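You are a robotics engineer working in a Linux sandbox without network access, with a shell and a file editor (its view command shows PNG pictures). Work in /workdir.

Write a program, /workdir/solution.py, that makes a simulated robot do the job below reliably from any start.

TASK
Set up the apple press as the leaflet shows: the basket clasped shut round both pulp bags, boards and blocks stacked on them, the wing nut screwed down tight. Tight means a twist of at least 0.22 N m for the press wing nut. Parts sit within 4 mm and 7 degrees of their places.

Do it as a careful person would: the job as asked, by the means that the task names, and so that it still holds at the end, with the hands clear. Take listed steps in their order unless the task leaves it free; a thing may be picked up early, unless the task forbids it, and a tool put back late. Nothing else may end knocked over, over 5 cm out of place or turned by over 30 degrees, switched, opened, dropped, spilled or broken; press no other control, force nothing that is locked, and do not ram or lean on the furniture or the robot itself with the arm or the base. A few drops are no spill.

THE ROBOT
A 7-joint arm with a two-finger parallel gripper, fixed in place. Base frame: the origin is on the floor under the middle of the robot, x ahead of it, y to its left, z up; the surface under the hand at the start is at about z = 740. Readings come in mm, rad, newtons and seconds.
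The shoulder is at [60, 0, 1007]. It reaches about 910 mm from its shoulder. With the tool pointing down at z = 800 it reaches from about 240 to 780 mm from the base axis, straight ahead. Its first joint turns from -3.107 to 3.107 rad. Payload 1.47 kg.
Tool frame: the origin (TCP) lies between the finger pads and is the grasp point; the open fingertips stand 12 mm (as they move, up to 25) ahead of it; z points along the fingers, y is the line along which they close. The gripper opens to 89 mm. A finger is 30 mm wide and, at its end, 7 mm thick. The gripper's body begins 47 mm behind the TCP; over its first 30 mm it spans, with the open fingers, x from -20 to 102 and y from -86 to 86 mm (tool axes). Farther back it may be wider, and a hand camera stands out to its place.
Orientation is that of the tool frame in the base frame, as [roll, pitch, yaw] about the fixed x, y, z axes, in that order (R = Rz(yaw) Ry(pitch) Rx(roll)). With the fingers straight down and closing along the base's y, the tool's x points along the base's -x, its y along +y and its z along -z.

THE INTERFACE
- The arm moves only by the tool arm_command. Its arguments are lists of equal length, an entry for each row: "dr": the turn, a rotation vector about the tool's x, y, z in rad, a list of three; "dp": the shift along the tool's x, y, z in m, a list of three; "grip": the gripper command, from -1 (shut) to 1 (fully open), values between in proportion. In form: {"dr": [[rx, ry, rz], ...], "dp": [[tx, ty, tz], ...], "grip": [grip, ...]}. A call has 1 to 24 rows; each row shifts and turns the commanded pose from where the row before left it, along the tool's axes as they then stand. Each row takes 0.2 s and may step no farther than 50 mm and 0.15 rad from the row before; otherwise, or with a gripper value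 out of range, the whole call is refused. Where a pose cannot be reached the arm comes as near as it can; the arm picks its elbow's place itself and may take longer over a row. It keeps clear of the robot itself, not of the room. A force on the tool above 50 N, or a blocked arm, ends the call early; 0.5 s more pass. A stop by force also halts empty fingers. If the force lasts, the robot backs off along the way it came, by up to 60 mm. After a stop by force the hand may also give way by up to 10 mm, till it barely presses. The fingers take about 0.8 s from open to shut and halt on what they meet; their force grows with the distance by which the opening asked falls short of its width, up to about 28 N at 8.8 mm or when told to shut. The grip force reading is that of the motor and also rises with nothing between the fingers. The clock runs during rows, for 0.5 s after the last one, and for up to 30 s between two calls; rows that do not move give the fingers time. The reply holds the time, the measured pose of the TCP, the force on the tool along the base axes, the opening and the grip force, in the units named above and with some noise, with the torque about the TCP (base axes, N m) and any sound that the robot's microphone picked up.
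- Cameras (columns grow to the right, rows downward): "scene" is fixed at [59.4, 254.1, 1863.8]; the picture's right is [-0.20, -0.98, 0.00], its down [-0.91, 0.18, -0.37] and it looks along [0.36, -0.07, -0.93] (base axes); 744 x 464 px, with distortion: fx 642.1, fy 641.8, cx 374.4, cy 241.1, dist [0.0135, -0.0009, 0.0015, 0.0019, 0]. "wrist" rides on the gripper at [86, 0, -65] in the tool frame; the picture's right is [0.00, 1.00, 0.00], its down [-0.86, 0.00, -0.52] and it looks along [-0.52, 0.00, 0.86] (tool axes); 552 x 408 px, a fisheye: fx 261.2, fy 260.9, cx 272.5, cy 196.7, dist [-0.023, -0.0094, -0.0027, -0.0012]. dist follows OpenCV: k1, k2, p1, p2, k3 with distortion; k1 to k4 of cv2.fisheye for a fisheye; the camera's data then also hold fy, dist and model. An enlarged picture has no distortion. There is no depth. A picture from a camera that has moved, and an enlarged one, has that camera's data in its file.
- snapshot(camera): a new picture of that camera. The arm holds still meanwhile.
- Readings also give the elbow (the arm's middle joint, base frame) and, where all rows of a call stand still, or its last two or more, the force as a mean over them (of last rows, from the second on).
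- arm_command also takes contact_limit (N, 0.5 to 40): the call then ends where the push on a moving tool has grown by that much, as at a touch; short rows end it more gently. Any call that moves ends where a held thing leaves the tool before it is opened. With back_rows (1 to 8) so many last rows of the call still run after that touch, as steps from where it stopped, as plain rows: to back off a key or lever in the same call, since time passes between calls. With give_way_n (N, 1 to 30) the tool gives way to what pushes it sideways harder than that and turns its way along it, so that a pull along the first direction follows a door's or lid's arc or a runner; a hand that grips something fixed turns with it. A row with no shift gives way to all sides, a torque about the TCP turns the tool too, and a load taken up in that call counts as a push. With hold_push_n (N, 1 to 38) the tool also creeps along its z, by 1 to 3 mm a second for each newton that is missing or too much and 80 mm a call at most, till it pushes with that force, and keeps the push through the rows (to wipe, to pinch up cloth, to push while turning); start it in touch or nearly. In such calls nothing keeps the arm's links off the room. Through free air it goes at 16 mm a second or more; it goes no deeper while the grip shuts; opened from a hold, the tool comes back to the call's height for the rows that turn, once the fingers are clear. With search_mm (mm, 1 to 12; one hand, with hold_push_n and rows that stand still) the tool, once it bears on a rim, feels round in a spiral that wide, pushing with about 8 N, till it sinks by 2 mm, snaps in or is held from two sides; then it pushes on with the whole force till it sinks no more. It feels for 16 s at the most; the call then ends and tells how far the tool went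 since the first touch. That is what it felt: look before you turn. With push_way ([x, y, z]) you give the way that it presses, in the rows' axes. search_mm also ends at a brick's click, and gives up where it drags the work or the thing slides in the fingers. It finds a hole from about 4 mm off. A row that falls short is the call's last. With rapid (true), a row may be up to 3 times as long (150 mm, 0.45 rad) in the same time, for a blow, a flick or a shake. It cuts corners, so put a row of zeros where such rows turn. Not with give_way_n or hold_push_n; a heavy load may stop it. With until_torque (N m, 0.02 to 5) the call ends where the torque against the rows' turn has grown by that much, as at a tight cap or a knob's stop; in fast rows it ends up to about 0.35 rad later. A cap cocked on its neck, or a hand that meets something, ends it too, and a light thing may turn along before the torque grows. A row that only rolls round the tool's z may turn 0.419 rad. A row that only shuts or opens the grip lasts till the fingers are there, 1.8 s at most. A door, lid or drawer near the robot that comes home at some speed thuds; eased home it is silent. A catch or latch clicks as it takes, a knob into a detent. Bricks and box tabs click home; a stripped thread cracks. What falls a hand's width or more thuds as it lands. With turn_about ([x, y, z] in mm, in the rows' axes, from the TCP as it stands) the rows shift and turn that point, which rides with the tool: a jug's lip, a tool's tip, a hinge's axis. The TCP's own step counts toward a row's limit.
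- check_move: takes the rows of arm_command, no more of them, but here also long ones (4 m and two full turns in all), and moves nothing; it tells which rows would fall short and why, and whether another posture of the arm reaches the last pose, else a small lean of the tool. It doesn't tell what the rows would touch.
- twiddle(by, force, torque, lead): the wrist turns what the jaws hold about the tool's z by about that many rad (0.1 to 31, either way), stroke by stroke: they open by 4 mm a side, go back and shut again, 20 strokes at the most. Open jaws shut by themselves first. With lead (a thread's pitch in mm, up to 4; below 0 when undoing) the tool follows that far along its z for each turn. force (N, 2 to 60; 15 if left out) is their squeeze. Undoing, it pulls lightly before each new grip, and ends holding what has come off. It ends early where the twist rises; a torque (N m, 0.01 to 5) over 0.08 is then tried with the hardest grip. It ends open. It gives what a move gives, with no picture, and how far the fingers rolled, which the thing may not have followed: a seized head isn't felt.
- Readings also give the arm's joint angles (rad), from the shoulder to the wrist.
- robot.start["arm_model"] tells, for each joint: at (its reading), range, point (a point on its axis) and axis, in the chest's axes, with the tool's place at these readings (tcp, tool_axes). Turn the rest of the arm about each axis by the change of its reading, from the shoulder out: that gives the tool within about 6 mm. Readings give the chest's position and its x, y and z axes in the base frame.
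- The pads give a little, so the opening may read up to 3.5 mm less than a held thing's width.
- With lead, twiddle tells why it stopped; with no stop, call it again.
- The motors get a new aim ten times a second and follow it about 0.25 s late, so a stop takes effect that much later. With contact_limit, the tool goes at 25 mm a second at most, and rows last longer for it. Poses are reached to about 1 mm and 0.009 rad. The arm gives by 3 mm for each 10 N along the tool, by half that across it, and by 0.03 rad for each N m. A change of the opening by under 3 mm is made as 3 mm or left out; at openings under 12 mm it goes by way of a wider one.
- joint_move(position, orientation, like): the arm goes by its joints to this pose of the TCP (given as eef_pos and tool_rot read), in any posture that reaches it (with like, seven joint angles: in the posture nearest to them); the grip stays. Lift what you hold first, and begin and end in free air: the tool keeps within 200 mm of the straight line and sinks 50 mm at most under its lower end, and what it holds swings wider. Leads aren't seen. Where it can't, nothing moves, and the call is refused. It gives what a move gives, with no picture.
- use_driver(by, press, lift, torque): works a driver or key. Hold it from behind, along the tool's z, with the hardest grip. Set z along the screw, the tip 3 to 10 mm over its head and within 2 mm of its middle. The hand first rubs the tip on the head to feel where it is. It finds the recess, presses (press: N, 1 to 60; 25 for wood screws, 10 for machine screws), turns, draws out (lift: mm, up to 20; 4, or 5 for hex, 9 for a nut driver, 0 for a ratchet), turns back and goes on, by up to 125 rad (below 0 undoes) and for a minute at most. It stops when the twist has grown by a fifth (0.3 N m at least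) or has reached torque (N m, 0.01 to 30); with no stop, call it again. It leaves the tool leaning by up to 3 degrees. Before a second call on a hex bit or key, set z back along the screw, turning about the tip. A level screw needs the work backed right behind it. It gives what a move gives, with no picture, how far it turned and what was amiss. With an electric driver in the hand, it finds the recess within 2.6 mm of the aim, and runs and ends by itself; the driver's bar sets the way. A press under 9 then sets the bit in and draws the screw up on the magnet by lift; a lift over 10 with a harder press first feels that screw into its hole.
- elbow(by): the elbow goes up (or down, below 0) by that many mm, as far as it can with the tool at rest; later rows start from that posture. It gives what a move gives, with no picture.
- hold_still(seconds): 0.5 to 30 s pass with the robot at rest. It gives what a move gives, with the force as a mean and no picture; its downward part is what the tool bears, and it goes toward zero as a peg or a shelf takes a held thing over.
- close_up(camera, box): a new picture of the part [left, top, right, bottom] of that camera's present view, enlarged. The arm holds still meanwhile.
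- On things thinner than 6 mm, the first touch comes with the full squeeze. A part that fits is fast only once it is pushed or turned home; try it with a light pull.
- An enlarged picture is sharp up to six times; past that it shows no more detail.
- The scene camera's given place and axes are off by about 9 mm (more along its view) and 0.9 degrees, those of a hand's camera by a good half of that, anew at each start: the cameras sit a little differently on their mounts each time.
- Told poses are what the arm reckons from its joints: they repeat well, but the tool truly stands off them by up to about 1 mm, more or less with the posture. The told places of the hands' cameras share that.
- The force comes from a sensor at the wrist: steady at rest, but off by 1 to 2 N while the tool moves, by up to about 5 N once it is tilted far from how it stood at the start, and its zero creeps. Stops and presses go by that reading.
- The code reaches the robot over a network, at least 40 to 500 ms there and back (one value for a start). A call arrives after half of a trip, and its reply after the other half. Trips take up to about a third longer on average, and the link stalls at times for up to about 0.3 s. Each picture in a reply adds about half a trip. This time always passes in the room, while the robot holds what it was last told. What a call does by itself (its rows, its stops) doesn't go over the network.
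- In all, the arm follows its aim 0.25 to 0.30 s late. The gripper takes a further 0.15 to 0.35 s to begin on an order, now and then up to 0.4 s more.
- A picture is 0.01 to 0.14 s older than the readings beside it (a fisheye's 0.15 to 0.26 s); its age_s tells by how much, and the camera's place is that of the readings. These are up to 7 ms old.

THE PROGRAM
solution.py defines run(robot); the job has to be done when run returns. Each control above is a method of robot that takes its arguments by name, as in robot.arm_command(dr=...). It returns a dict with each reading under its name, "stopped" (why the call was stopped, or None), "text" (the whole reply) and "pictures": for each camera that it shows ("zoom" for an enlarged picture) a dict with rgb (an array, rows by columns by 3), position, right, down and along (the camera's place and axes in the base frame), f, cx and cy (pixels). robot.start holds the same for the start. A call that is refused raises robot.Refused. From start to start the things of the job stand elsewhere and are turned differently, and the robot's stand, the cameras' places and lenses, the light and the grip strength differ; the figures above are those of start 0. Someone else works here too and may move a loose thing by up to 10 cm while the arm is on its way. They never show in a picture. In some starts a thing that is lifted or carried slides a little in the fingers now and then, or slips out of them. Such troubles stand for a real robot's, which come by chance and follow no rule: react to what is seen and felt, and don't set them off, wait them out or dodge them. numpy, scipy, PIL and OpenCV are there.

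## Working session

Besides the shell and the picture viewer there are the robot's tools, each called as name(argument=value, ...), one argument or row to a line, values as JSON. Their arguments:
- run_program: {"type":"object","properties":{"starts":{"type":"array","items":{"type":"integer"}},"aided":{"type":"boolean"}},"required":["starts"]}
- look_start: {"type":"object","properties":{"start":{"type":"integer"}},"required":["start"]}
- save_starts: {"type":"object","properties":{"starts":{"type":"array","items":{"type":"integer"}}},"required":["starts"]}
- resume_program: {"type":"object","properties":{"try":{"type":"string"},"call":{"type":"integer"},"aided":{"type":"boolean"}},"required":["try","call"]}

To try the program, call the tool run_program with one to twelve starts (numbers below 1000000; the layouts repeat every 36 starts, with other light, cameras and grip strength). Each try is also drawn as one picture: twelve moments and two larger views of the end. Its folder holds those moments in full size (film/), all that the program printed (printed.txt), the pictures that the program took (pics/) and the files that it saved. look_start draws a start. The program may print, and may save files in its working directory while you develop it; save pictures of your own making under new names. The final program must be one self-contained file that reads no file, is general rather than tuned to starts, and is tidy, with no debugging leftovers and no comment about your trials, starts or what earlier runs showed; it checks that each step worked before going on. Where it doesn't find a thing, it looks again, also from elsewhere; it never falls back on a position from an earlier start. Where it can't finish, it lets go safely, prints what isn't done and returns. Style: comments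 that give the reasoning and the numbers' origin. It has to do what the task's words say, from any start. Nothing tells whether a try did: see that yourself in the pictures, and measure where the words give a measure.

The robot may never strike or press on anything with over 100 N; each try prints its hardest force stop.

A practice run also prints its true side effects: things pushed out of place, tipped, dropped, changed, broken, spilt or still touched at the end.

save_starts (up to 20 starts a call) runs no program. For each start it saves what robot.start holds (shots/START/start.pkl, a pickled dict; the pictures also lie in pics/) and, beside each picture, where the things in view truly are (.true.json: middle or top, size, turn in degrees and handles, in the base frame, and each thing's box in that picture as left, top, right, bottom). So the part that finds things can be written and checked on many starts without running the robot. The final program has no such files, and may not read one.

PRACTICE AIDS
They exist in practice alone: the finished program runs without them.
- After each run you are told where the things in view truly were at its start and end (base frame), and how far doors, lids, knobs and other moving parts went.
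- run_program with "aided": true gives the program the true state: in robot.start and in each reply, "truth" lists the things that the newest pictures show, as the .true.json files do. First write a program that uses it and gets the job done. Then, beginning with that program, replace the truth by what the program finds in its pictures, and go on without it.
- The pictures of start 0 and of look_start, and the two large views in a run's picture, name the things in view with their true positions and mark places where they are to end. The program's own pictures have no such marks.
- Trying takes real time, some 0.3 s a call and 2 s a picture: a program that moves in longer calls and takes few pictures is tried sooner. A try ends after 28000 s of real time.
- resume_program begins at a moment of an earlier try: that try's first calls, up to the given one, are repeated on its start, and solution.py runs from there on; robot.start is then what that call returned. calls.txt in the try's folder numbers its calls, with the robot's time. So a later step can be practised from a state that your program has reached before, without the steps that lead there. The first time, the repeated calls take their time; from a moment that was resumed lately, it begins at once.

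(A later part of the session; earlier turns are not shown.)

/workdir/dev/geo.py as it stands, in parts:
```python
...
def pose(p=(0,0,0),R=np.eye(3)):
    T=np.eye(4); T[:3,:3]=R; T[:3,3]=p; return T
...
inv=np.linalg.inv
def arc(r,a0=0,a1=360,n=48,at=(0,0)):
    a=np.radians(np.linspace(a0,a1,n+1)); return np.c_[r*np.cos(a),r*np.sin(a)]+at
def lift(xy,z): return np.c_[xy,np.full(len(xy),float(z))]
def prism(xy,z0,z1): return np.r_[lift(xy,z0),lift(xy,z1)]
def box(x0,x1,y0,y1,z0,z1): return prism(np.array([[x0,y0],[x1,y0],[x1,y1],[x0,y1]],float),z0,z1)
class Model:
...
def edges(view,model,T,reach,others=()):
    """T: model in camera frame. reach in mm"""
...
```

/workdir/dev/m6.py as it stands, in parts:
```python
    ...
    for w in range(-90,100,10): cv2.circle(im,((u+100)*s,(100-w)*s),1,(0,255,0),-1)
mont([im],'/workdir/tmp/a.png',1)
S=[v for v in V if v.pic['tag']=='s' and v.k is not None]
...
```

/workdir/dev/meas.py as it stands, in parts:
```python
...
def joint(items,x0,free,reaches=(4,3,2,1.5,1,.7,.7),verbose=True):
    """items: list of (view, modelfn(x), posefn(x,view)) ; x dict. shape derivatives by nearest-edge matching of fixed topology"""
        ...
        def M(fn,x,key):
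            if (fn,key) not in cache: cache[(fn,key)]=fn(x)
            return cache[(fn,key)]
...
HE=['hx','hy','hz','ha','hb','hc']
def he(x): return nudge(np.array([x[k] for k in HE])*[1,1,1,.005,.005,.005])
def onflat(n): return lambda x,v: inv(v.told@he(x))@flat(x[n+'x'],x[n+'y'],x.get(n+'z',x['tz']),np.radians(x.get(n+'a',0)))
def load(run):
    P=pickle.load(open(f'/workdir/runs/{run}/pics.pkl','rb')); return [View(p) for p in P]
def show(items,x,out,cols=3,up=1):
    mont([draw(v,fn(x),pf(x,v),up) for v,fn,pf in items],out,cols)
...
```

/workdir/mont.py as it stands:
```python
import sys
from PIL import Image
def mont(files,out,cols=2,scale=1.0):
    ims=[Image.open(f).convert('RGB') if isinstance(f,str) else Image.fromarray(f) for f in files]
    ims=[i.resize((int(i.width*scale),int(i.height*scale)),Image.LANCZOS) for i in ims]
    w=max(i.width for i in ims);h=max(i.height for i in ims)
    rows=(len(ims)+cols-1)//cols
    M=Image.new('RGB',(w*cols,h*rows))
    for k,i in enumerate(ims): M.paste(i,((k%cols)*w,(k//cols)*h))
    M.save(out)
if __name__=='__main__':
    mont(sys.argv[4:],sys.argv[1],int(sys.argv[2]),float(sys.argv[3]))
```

run_program(
  starts=[1,3,5,8,11,13,16,18],
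  aided=true,
)

```text
start 1: the program ran to its end; ended at 53 s after 38 calls; force stops 0; side effects: none; picture: runs/008_start1/film.png
truly, at the start (base frame, mm): press pan middle [389.0, 531.0, 847.0], turned -45.0 degrees; basket half middle [189.0, 625.0, 787.0], turned -29.0 degrees; steel clasp middle [615.0, 281.0, 769.0], turned -27.0 degrees; apple pulp bag middle [173.0, 824.0, 784.0], turned 51.0 degrees; half-moon board middle [257.0, 368.0, 747.0], turned -38.0 degrees; basket half middle [248.0, 716.0, 787.0], turned -40.0 degrees; steel clasp middle [660.0, 258.0, 769.0], turned -27.0 degrees; apple pulp bag middle [31.0, 661.0, 784.0], turned 58.0 degrees; half-moon board middle [85.0, 540.0, 747.0], turned 154.0 degrees; press block middle [591.0, 168.0, 750.0], turned -126.0 degrees; press block middle [546.0, 327.0, 750.0], turned -117.0 degrees; press block middle [339.0, 391.0, 750.0], turned -45.0 degrees; press block middle [731.0, 154.0, 750.0], turned 122.0 degrees; thrust plate middle [538.0, 441.0, 748.0], turned 121.0 degrees; press wing nut middle [412.0, 245.0, 752.0], turned 99.0 degrees
truly, at the end (base frame, mm): press pan middle [389.0, 531.0, 847.0], turned -45.0 degrees; basket half middle [189.0, 625.0, 787.0], turned -29.0 degrees; steel clasp middle [615.0, 281.0, 769.0], turned -27.0 degrees; apple pulp bag middle [173.0, 824.0, 784.0], turned 51.0 degrees; half-moon board middle [257.0, 368.0, 747.0], turned -38.0 degrees; basket half middle [248.0, 716.0, 787.0], turned -40.0 degrees; steel clasp middle [660.0, 258.0, 769.0], turned -27.0 degrees; half-moon board middle [85.0, 540.0, 747.0], turned 154.0 degrees; press block middle [591.0, 168.0, 750.0], turned -126.0 degrees; press block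 middle [546.0, 327.0, 750.0], turned -117.0 degrees; press block middle [339.0, 391.0, 750.0], turned -45.0 degrees; press block middle [731.0, 154.0, 750.0], turned 122.0 degrees; thrust plate middle [538.0, 441.0, 748.0], turned 121.0 degrees; press wing nut middle [412.0, 245.0, 752.0], turned 99.0 degrees; leaflet middle [330.0, 921.0, 873.0], turned -48.0 degrees

start 3: the program ran to its end; ended at 52 s after 38 calls; force stops 0; side effects: none; picture: runs/008_start3/film.png
truly, at the start (base frame, mm): press pan middle [542.0, 55.0, 847.0], turned -91.0 degrees; basket half middle [371.0, 253.0, 787.0], turned -95.0 degrees; steel clasp middle [531.0, -367.0, 769.0], turned -95.0 degrees; apple pulp bag middle [604.0, 464.0, 784.0], turned -132.0 degrees; half-moon board middle [324.0, 40.0, 747.0], turned -78.0 degrees; basket half middle [514.0, 284.0, 787.0], turned -70.0 degrees; steel clasp middle [526.0, -417.0, 769.0], turned -95.0 degrees; apple pulp bag middle [489.0, 476.0, 784.0], turned -96.0 degrees; half-moon board middle [348.0, 460.0, 747.0], turned 54.0 degrees; press block middle [591.0, -165.0, 750.0], turned -67.0 degrees; press block middle [399.0, -35.0, 750.0], turned -85.0 degrees; press block middle [335.0, -140.0, 750.0], turned -67.0 degrees; press block middle [377.0, -426.0, 750.0], turned 68.0 degrees; thrust plate middle [484.0, -158.0, 748.0], turned 161.0 degrees; press wing nut middle [365.0, -277.0, 752.0], turned -13.0 degrees
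truly, at the end (base frame, mm): press pan middle [542.0, 55.0, 847.0], turned -91.0 degrees; basket half middle [371.0, 253.0, 787.0], turned -95.0 degrees; steel clasp middle [531.0, -367.0, 769.0], turned -95.0 degrees; apple pulp bag middle [604.0, 464.0, 784.0], turned -132.0 degrees; half-moon board middle [324.0, 40.0, 747.0], turned -78.0 degrees; basket half middle [514.0, 284.0, 787.0], turned -70.0 degrees; steel clasp middle [526.0, -417.0, 769.0], turned -95.0 degrees; apple pulp bag middle [489.0, 476.0, 784.0], turned -96.0 degrees; half-moon board middle [348.0, 460.0, 747.0], turned 54.0 degrees; press block middle [591.0, -165.0, 750.0], turned -67.0 degrees; press block middle [399.0, -35.0, 750.0], turned -85.0 degrees; press block middle [335.0, -140.0, 750.0], turned -67.0 degrees; press block middle [377.0, -426.0, 750.0], turned 68.0 degrees; thrust plate middle [484.0, -158.0, 748.0], turned 161.0 degrees; press wing nut middle [365.0, -277.0, 752.0], turned -13.0 degrees; leaflet middle [791.0, 303.0, 873.0], turned -93.0 degrees

start 5: the program ran to its end; ended at 48 s after 38 calls; force stops 0; side effects: none; picture: runs/008_start5/film.png
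truly, at the start (base frame, mm): press pan middle [410.0, 428.0, 847.0], turned -135.0 degrees; basket half middle [180.0, 512.0, 787.0], turned -39.0 degrees; steel clasp middle [682.0, 255.0, 769.0], turned -62.0 degrees; half-moon board middle [161.0, 399.0, 747.0], turned -29.0 degrees; basket half middle [271.0, 652.0, 787.0], turned 117.0 degrees; steel clasp middle [706.0, 211.0, 769.0], turned -62.0 degrees; half-moon board middle [-18.0, 581.0, 747.0], turned 75.0 degrees; press block middle [413.0, 237.0, 750.0], turned -136.0 degrees; press block middle [498.0, 158.0, 750.0], turned -22.0 degrees; press block middle [622.0, 106.0, 750.0], turned 124.0 degrees; press block middle [836.0, 125.0, 750.0], turned -179.0 degrees; thrust plate middle [530.0, 294.0, 748.0], turned -102.0 degrees; press wing nut middle [273.0, 264.0, 752.0], turned 156.0 degrees
truly, at the end (base frame, mm): press pan middle [410.0, 428.0, 847.0], turned -135.0 degrees; basket half middle [180.0, 512.0, 787.0], turned -39.0 degrees; steel clasp middle [682.0, 255.0, 769.0], turned -62.0 degrees; apple pulp bag middle [83.0, 823.0, 784.0], turned 25.0 degrees; half-moon board middle [161.0, 399.0, 747.0], turned -29.0 degrees; basket half middle [271.0, 652.0, 787.0], turned 117.0 degrees; steel clasp middle [706.0, 211.0, 769.0], turned -62.0 degrees; apple pulp bag middle [107.0, 672.0, 784.0], turned -126.0 degrees; half-moon board middle [-18.0, 581.0, 747.0], turned 75.0 degrees; press block middle [413.0, 237.0, 750.0], turned -136.0 degrees; press block middle [498.0, 158.0, 750.0], turned -22.0 degrees; press block middle [622.0, 106.0, 750.0], turned 124.0 degrees; press block middle [836.0, 125.0, 750.0], turned -179.0 degrees; thrust plate middle [530.0, 294.0, 748.0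], turned -102.0 degrees; press wing nut middle [273.0, 264.0, 752.0], turned 156.0 degrees; leaflet middle [387.0, 800.0, 873.0], turned -46.0 degrees

start 8: the program ran to its end; ended at 58 s after 38 calls; force stops 0; side effects: none; picture: runs/008_start8/film.png
truly, at the start (base frame, mm): press pan middle [551.0, 100.0, 847.0], turned -90.0 degrees; basket half middle [318.0, 104.0, 787.0], turned 160.0 degrees; steel clasp middle [570.0, -312.0, 769.0], turned -83.0 degrees; apple pulp bag middle [425.0, 658.0, 784.0], turned 10.0 degrees; half-moon board middle [413.0, 256.0, 747.0], turned -155.0 degrees; basket half middle [629.0, 345.0, 787.0], turned -95.0 degrees; steel clasp middle [576.0, -361.0, 769.0], turned -83.0 degrees; apple pulp bag middle [562.0, 589.0, 784.0], turned -21.0 degrees; half-moon board middle [402.0, 488.0, 747.0], turned 166.0 degrees; press block middle [508.0, -43.0, 750.0], turned -26.0 degrees; press block middle [495.0, -285.0, 750.0], turned 58.0 degrees; press block middle [609.0, -108.0, 750.0], turned -32.0 degrees; press block middle [470.0, -138.0, 750.0], turned 68.0 degrees; thrust plate middle [381.0, -74.0, 748.0], turned -69.0 degrees; press wing nut middle [416.0, -359.0, 752.0], turned 92.0 degrees
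truly, at the end (base frame, mm): press pan middle [551.0, 100.0, 847.0], turned -90.0 degrees; basket half middle [318.0, 104.0, 787.0], turned 160.0 degrees; steel clasp middle [570.0, -312.0, 769.0], turned -83.0 degrees; apple pulp bag middle [425.0, 658.0, 784.0], turned 10.0 degrees; half-moon board middle [413.0, 256.0, 747.0], turned -155.0 degrees; basket half middle [629.0, 345.0, 787.0], turned -95.0 degrees; steel clasp middle [576.0, -361.0, 769.0], turned -83.0 degrees; apple pulp bag middle [562.0, 589.0, 784.0], turned -21.0 degrees; half-moon board middle [402.0, 488.0, 747.0], turned 166.0 degrees; press block middle [508.0, -43.0, 750.0], turned -26.0 degrees; press block middle [495.0, -285.0, 750.0], turned 58.0 degrees; press block middle [609.0, -108.0, 750.0], turned -32.0 degrees; press block middle [470.0, -138.0, 750.0], turned 68.0 degrees; thrust plate middle [381.0, -74.0, 748.0], turned -69.0 degrees; press wing nut middle [416.0, -359.0, 752.0], turned 92.0 degrees; leaflet middle [797.0, 365.0, 873.0], turned -89.0 degrees

start 11: the program ran to its end; ended at 48 s after 38 calls; force stops 0; side effects: none; picture: runs/008_start11/film.png
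truly, at the start (base frame, mm): press pan middle [374.0, 469.0, 847.0], turned -46.0 degrees; basket half middle [231.0, 351.0, 787.0], turned -64.0 degrees; steel clasp middle [601.0, 263.0, 769.0], turned -32.0 degrees; apple pulp bag middle [182.0, 574.0, 784.0], turned -54.0 degrees; half-moon board middle [97.0, 512.0, 747.0], turned -44.0 degrees; basket half middle [215.0, 712.0, 787.0], turned -54.0 degrees; steel clasp middle [643.0, 236.0, 769.0], turned -32.0 degrees; apple pulp bag middle [10.0, 792.0, 784.0], turned -34.0 degrees; half-moon board middle [-37.0, 664.0, 747.0], turned 1.0 degrees; press block middle [715.0, 251.0, 750.0], turned -56.0 degrees; press block middle [544.0, 179.0, 750.0], turned -98.0 degrees; press block middle [475.0, 74.0, 750.0], turned -40.0 degrees; press block middle [377.0, 184.0, 750.0], turned 164.0 degrees; thrust plate middle [419.0, 289.0, 748.0], turned -15.0 degrees; press wing nut middle [702.0, 58.0, 752.0], turned -162.0 degrees; clasp holder middle [621.0, 250.0, 752.0], turned -32.0 degrees
truly, at the end (base frame, mm): press pan middle [374.0, 469.0, 847.0], turned -46.0 degrees; basket half middle [231.0, 351.0, 787.0], turned -64.0 degrees; steel clasp middle [601.0, 263.0, 769.0], turned -32.0 degrees; apple pulp bag middle [182.0, 574.0, 784.0], turned -54.0 degrees; half-moon board middle [97.0, 512.0, 747.0], turned -44.0 degrees; basket half middle [215.0, 712.0, 787.0], turned -54.0 degrees; steel clasp middle [643.0, 236.0, 769.0], turned -32.0 degrees; apple pulp bag middle [10.0, 792.0, 784.0], turned -34.0 degrees; half-moon board middle [-37.0, 664.0, 747.0], turned 1.0 degrees; press block middle [715.0, 251.0, 750.0], turned -56.0 degrees; press block middle [544.0, 179.0, 750.0], turned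 -98.0 degrees; press block middle [475.0, 74.0, 750.0], turned -40.0 degrees; press block middle [377.0, 184.0, 750.0], turned 164.0 degrees; thrust plate middle [419.0, 289.0, 748.0], turned -15.0 degrees; press wing nut middle [702.0, 58.0, 752.0], turned -162.0 degrees; leaflet middle [391.0, 788.0, 873.0], turned -46.0 degrees

start 13: the program ran to its end; ended at 54 s after 38 calls; force stops 0; side effects: none; picture: runs/008_start13/film.png
truly, at the start (base frame, mm): press pan middle [534.0, 51.0, 847.0], turned -87.0 degrees; basket half middle [391.0, 306.0, 787.0], turned 15.0 degrees; steel clasp middle [616.0, -342.0, 769.0], turned -99.0 degrees; apple pulp bag middle [586.0, 505.0, 784.0], turned 92.0 degrees; half-moon board middle [320.0, 125.0, 747.0], turned -107.0 degrees; basket half middle [601.0, 283.0, 787.0], turned -83.0 degrees; steel clasp middle [609.0, -391.0, 769.0], turned -99.0 degrees; apple pulp bag middle [413.0, 526.0, 784.0], turned 178.0 degrees; half-moon board middle [339.0, 440.0, 747.0], turned 165.0 degrees; press block middle [388.0, 113.0, 750.0], turned 95.0 degrees; press block middle [569.0, -137.0, 750.0], turned -100.0 degrees; press block middle [348.0, -218.0, 750.0], turned -22.0 degrees; press block middle [451.0, -315.0, 750.0], turned -165.0 degrees; thrust plate middle [485.0, -218.0, 748.0], turned -14.0 degrees; press wing nut middle [376.0, -124.0, 752.0], turned 175.0 degrees; leaflet middle [771.0, -210.0, 873.0], turned 90.0 degrees
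truly, at the end (base frame, mm): press pan middle [534.0, 51.0, 847.0], turned -87.0 degrees; basket half middle [391.0, 306.0, 787.0], turned 15.0 degrees; steel clasp middle [616.0, -342.0, 769.0], turned -99.0 degrees; apple pulp bag middle [586.0, 505.0, 784.0], turned 92.0 degrees; half-moon board middle [320.0, 125.0, 747.0], turned -107.0 degrees; basket half middle [601.0, 283.0, 787.0], turned -83.0 degrees; steel clasp middle [609.0, -391.0, 769.0], turned -99.0 degrees; apple pulp bag middle [413.0, 526.0, 784.0], turned 178.0 degrees; half-moon board middle [339.0, 440.0, 747.0], turned 165.0 degrees; press block middle [388.0, 113.0, 750.0], turned 95.0 degrees; press block middle [569.0, -137.0, 750.0], turned -100.0 degrees; press block middle [348.0, -218.0, 750.0], turned -22.0 degrees; press block middle [451.0, -315.0, 750.0], turned -165.0 degrees; thrust plate middle [485.0, -218.0, 748.0], turned -14.0 degrees; press wing nut middle [376.0, -124.0, 752.0], turned 175.0 degrees; leaflet middle [804.0, 260.0, 873.0], turned -90.0 degrees

start 16: the program ran to its end; ended at 48 s after 38 calls; force stops 0; side effects: none; picture: runs/008_start16/film.png
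truly, at the start (base frame, mm): press pan middle [549.0, 38.0, 847.0], turned -89.0 degrees; basket half middle [480.0, 263.0, 787.0], turned -80.0 degrees; steel clasp middle [586.0, -290.0, 769.0], turned -79.0 degrees; apple pulp bag middle [465.0, 448.0, 784.0], turned 110.0 degrees; half-moon board middle [331.0, 78.0, 747.0], turned 109.0 degrees; basket half middle [642.0, 266.0, 787.0], turned -91.0 degrees; steel clasp middle [596.0, -340.0, 769.0], turned -79.0 degrees; apple pulp bag middle [356.0, 314.0, 784.0], turned 47.0 degrees; half-moon board middle [321.0, 444.0, 747.0], turned -106.0 degrees; press block middle [329.0, -89.0, 750.0], turned 175.0 degrees; press block middle [469.0, -362.0, 750.0], turned 68.0 degrees; press block middle [556.0, -433.0, 750.0], turned -77.0 degrees; press block middle [516.0, -178.0, 750.0], turned 47.0 degrees; thrust plate middle [349.0, -360.0, 748.0], turned -68.0 degrees; press wing nut middle [373.0, -187.0, 752.0], turned 31.0 degrees
truly, at the end (base frame, mm): press pan middle [549.0, 38.0, 847.0], turned -89.0 degrees; basket half middle [480.0, 263.0, 787.0], turned -80.0 degrees; steel clasp middle [586.0, -290.0, 769.0], turned -79.0 degrees; apple pulp bag middle [465.0, 448.0, 784.0], turned 110.0 degrees; half-moon board middle [331.0, 78.0, 747.0], turned 109.0 degrees; basket half middle [642.0, 266.0, 787.0], turned -91.0 degrees; steel clasp middle [596.0, -340.0, 769.0], turned -79.0 degrees; apple pulp bag middle [356.0, 314.0, 784.0], turned 47.0 degrees; half-moon board middle [321.0, 444.0, 747.0], turned -106.0 degrees; press block middle [329.0, -89.0, 750.0], turned 175.0 degrees; press block middle [469.0, -362.0, 750.0], turned 68.0 degrees; press block middle [556.0, -433.0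, 750.0], turned -77.0 degrees; press block middle [516.0, -178.0, 750.0], turned 47.0 degrees; thrust plate middle [349.0, -360.0, 748.0], turned -68.0 degrees; press wing nut middle [373.0, -187.0, 752.0], turned 31.0 degrees; leaflet middle [794.0, 274.0, 873.0], turned -89.0 degrees

start 18: the program ran to its end; ended at 52 s after 38 calls; force stops 0; side effects: none; picture: runs/008_start18/film.png
truly, at the start (base frame, mm): press pan middle [533.0, 140.0, 847.0], turned 167.0 degrees; basket half middle [465.0, 414.0, 787.0], turned -78.0 degrees; steel clasp middle [617.0, -164.0, 769.0], turned -112.0 degrees; apple pulp bag middle [613.0, 571.0, 784.0], turned -85.0 degrees; half-moon board middle [331.0, 307.0, 747.0], turned 61.0 degrees; basket half middle [595.0, 383.0, 787.0], turned -84.0 degrees; steel clasp middle [598.0, -211.0, 769.0], turned -112.0 degrees; apple pulp bag middle [512.0, 568.0, 784.0], turned -43.0 degrees; half-moon board middle [386.0, 587.0, 747.0], turned -65.0 degrees; press block middle [317.0, 26.0, 750.0], turned 104.0 degrees; press block middle [360.0, -91.0, 750.0], turned -131.0 degrees; press block middle [579.0, -60.0, 750.0], turned -147.0 degrees; press block middle [548.0, -348.0, 750.0], turned 81.0 degrees; thrust plate middle [472.0, -47.0, 748.0], turned 20.0 degrees; press wing nut middle [439.0, -184.0, 752.0], turned -13.0 degrees; clasp holder middle [608.0, -186.0, 752.0], turned -112.0 degrees
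truly, at the end (base frame, mm): press pan middle [533.0, 140.0, 847.0], turned 167.0 degrees; basket half middle [465.0, 414.0, 787.0], turned -78.0 degrees; steel clasp middle [617.0, -164.0, 769.0], turned -112.0 degrees; apple pulp bag middle [613.0, 571.0, 784.0], turned -85.0 degrees; half-moon board middle [331.0, 307.0, 747.0], turned 61.0 degrees; basket half middle [595.0, 383.0, 787.0], turned -84.0 degrees; steel clasp middle [598.0, -211.0, 769.0], turned -112.0 degrees; apple pulp bag middle [512.0, 568.0, 784.0], turned -43.0 degrees; half-moon board middle [386.0, 587.0, 747.0], turned -65.0 degrees; press block middle [317.0, 26.0, 750.0], turned 104.0 degrees; press block middle [360.0, -91.0, 750.0], turned -131.0 degrees; press block middle [579.0, -60.0, 750.0], turned -147.0 degrees; press block middle [548.0, -348.0, 750.0], turned 81.0 degrees; thrust plate middle [472.0, -47.0, 748.0], turned 20.0 degrees; press wing nut middle [439.0, -184.0, 752.0], turned -13.0 degrees; leaflet middle [780.0, 367.0, 873.0], turned -93.0 degrees
```

```bash
cd /workdir/dev; cat > m7.py <<'EOF'
from meas import *
import functools
def panm():
    S=[np.r_[prism(arc(6.1,n=24)[1:],42,213.5),lift(arc(4.7,n=24)[1:],215)]]
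    S+=[box(min(s*50.7,s*73.3),max(s*50.7,s*73.3),-1.45,1.45,42,48) for s in(1,-1)]
    W=[lift(arc(91,n=96),57),lift(arc(88,n=96),57)]
    return Model(S,W)
PAN=panm()
def pan(x): return PAN
out={}
for s in (1,3,5,8,11,13,16,18):
    V=load(f'008_start{s}'); t=[t for t in pickle.load(open(f'../runs/008_start{s}/truth.pkl','rb')) if t['name']=='press pan'][0]
    y=np.radians(t['yaw']); P=np.array(t['centre'])+9*np.array([-np.sin(y),np.cos(y),0])
    x=dict(tz=740,**{k:0 for k in HE},ax=P[0],ay=P[1],aa=t['yaw'])
    it=[(v,pan,onflat('a')) for v in V if v.pic['tag']=='pan']
    x=joint(it,x,HE,(14,12,10,8,6),0); x=joint(it,x,list(x),(6,5,4,3,2,2,1.5,1,1),0)
    res=[]
    for v,fn,pf in it:
        e=edges(v,PAN,pf(x,v),2); res.append(np.median(np.abs(e['off']/e['sc'])))
    R0=V[0].pic['R']; M=inv(pose(V[0].pic['tcp'],R0))@V[0].told
    print(s,np.round([x['ax']-P[0],x['ay']-P[1],x['aa']-t['yaw'],x['tz']],1),np.round([x[k] for k in HE],1),np.round(res,2),M[:3,3].round(1),M[:3,2].round(3),V[0].f)
    out[s]=x
pickle.dump(out,open('/workdir/tmp/he.pkl','wb'))
V=load('008_start3'); mont([np.clip((v.rgb/255.)**.5*300,0,255).astype(np.uint8) for s in (3,13) for v in load(f'008_start{s}') if v.pic['tag']=='f'],'/workdir/tmp/a.png',3)
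EOF
python3 m7.py
```

```text
1 [ 9.000e-01 -3.000e-01 -3.000e-01  7.407e+02] [-1.   3.4  3.8  0.1  0.6 -1.5] [0.12 0.12 0.2  0.16 0.08 0.11] [ 87.2  -0.1 -64.4] [-0.518  0.     0.856] 261.2
3 [-8.000e-01 -1.000e+00 -1.000e-01  7.406e+02] [-4.1  2.3  0.7 -0.4 -3.1  0.7] [0.1  0.16 0.22 0.21 0.1  0.14] [ 86.8  -0.5 -64.7] [-0.518  0.001  0.855] 261.2
5 [1.400e+00 0.000e+00 2.000e-01 7.399e+02] [ 2.2 -0.7 -4.4 -0.7 -0.   0.1] [0.25 0.28 0.49 0.3  0.13 0.21] [ 86.9   0.6 -64.8] [-0.516 -0.001  0.856] 261.2
8 [ 8.000e-01  0.000e+00 -4.000e-01  7.409e+02] [-5.4  2.8 -4.9 -0.4 -0.8 -0. ] [0.11 0.15 0.23 0.23 0.08 0.13] [ 85.8  -0.2 -65.4] [-0.516 -0.002  0.857] 261.2
11 [-6.000e-01  9.000e-01  1.000e-01  7.407e+02] [-1.5  0.9 -8.8  0.4 -0.7 -1.7] [0.1  0.12 0.23 0.13 0.06 0.1 ] [ 86.4  -0.5 -64.7] [-0.517  0.001  0.856] 261.2
13 [ 8.000e-01  1.000e-01 -8.000e-01  7.387e+02] [ 0.1  2.7  2.1  1.6  2.2 -0.7] [0.36 0.49 0.53 0.32 0.64 0.5 ] [ 86.2   0.4 -65.2] [-0.514 -0.     0.858] 261.2
16 [2.000e-01 3.000e-01 5.000e-01 7.394e+02] [-1.8  5.5  1.  -0.3  0.4  4. ] [0.45 0.51 0.57 0.41 0.49 0.62] [ 86.   -0.8 -65.5] [-0.518  0.001  0.856] 261.2
18 [ 6.000e-01  5.000e-01 -5.000e-01  7.395e+02] [ 3.2  6.1  2.1  2.9 -0.4  2. ] [0.6  0.62 0.51 0.51 0.47 0.5 ] [ 86.1  -0.8 -65.4] [-0.517  0.     0.856] 261.2
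```

View /workdir/tmp/a.png

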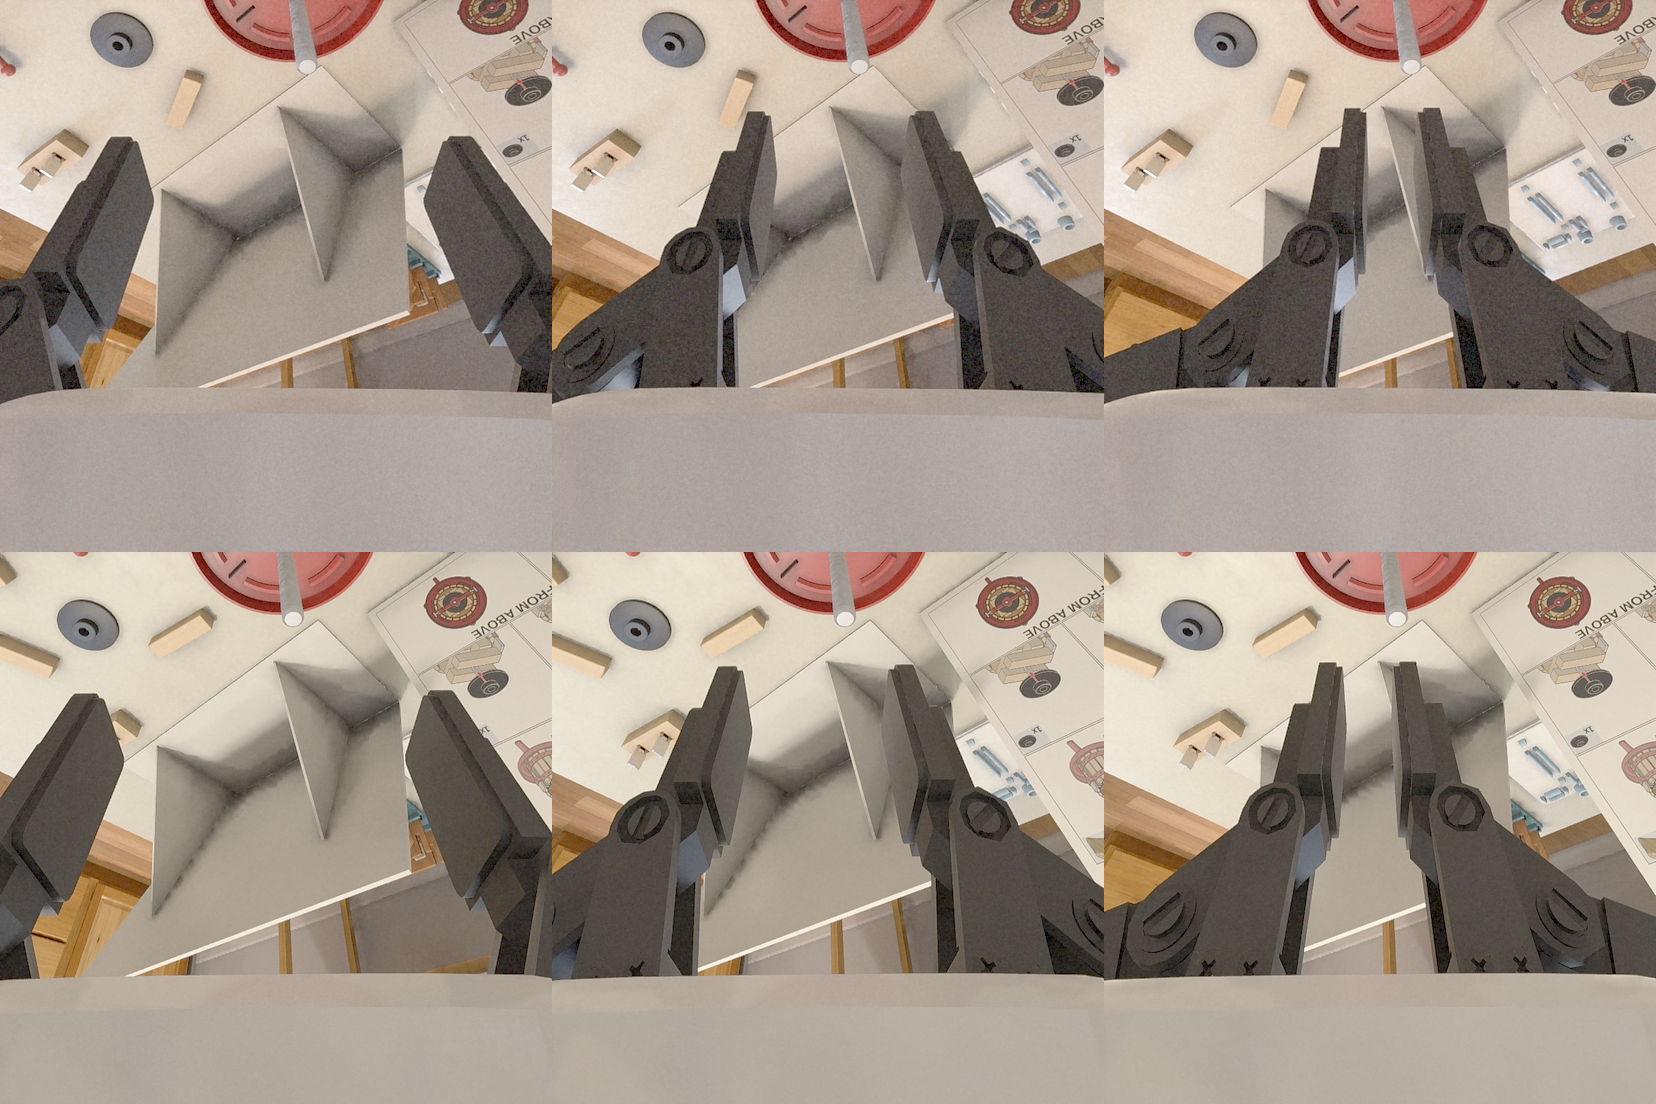

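```bash
cd /workdir/dev; cat > m8.py <<'EOF'
exec(open('m7.py').read().split('out={}')[0])
np.set_printoptions(suppress=True,linewidth=200)
X=pickle.load(open('/workdir/tmp/he.pkl','rb'))
for s in (1,13,16,18):
    V=load(f'008_start{s}'); x=X[s]
    Ms=np.array([np.r_[(inv(pose(v.pic['tcp'],v.pic['R']))@v.told)[:3,3],(inv(pose(v.pic['tcp'],v.pic['R']))@v.told)[:3,2]*1000] for v in V])
    print(s,Ms.mean(0).round(2),Ms.std(0).round(2),{k:V[0].pic[k] for k in('f','fy','cx','cy','dist')})
    it=[(v,pan,onflat('a')) for v in V if v.pic['tag']=='pan']
    x.update(df=0,du=0,dv=0); x=joint(it,x,[k for k in x if k not in('du','dv')],(3,2,2,1.5,1,1),0)
    print(x['df'],np.round([x[k] for k in HE],1),x['tz'])
x=X[18];  show(it,x,'/workdir/tmp/a.png')
EOF
python3 m8.py
```

```text
1 [  86.33    0.05  -64.95 -517.39   -0.01  855.75] [0.72 0.56 0.27 0.69 0.85 0.42] {'f': 261.2, 'fy': 260.9, 'cx': 272.5, 'cy': 196.7, 'dist': array([-0.023 , -0.0094, -0.0027, -0.0012])}
0.003158372525866749 [-1.   3.4  2.9  0.   0.6 -1.5] 740.5239114157416
13 [  86.33   -0.15  -65.17 -516.78    1.    856.11] [0.54 0.58 0.19 1.93 2.42 1.17] {'f': 261.2, 'fy': 260.9, 'cx': 272.5, 'cy': 196.7, 'dist': array([-0.023 , -0.0094, -0.0027, -0.0012])}
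0.012521482686494749 [-0.2  2.5 -2.4  1.5  2.4 -1.4] 738.7636152050998
16 [  86.66   -0.11  -65.06 -517.13   -0.12  855.9 ] [0.59 0.52 0.3  0.65 0.59 0.39] {'f': 261.2, 'fy': 260.9, 'cx': 272.5, 'cy': 196.7, 'dist': array([-0.023 , -0.0094, -0.0027, -0.0012])}
0.004619337188233963 [-1.8  5.5 -0.1 -0.3  0.6  3.5] 739.1396904028933
18 [  86.61   -0.04  -64.9  -517.05   -0.18  855.95] [0.6  0.68 0.31 0.73 0.47 0.44] {'f': 261.2, 'fy': 260.9, 'cx': 272.5, 'cy': 196.7, 'dist': array([-0.023 , -0.0094, -0.0027, -0.0012])}
0.006454492482220317 [ 3.1  5.6  0.2  2.7 -0.4  2. ] 739.2396882666321
```

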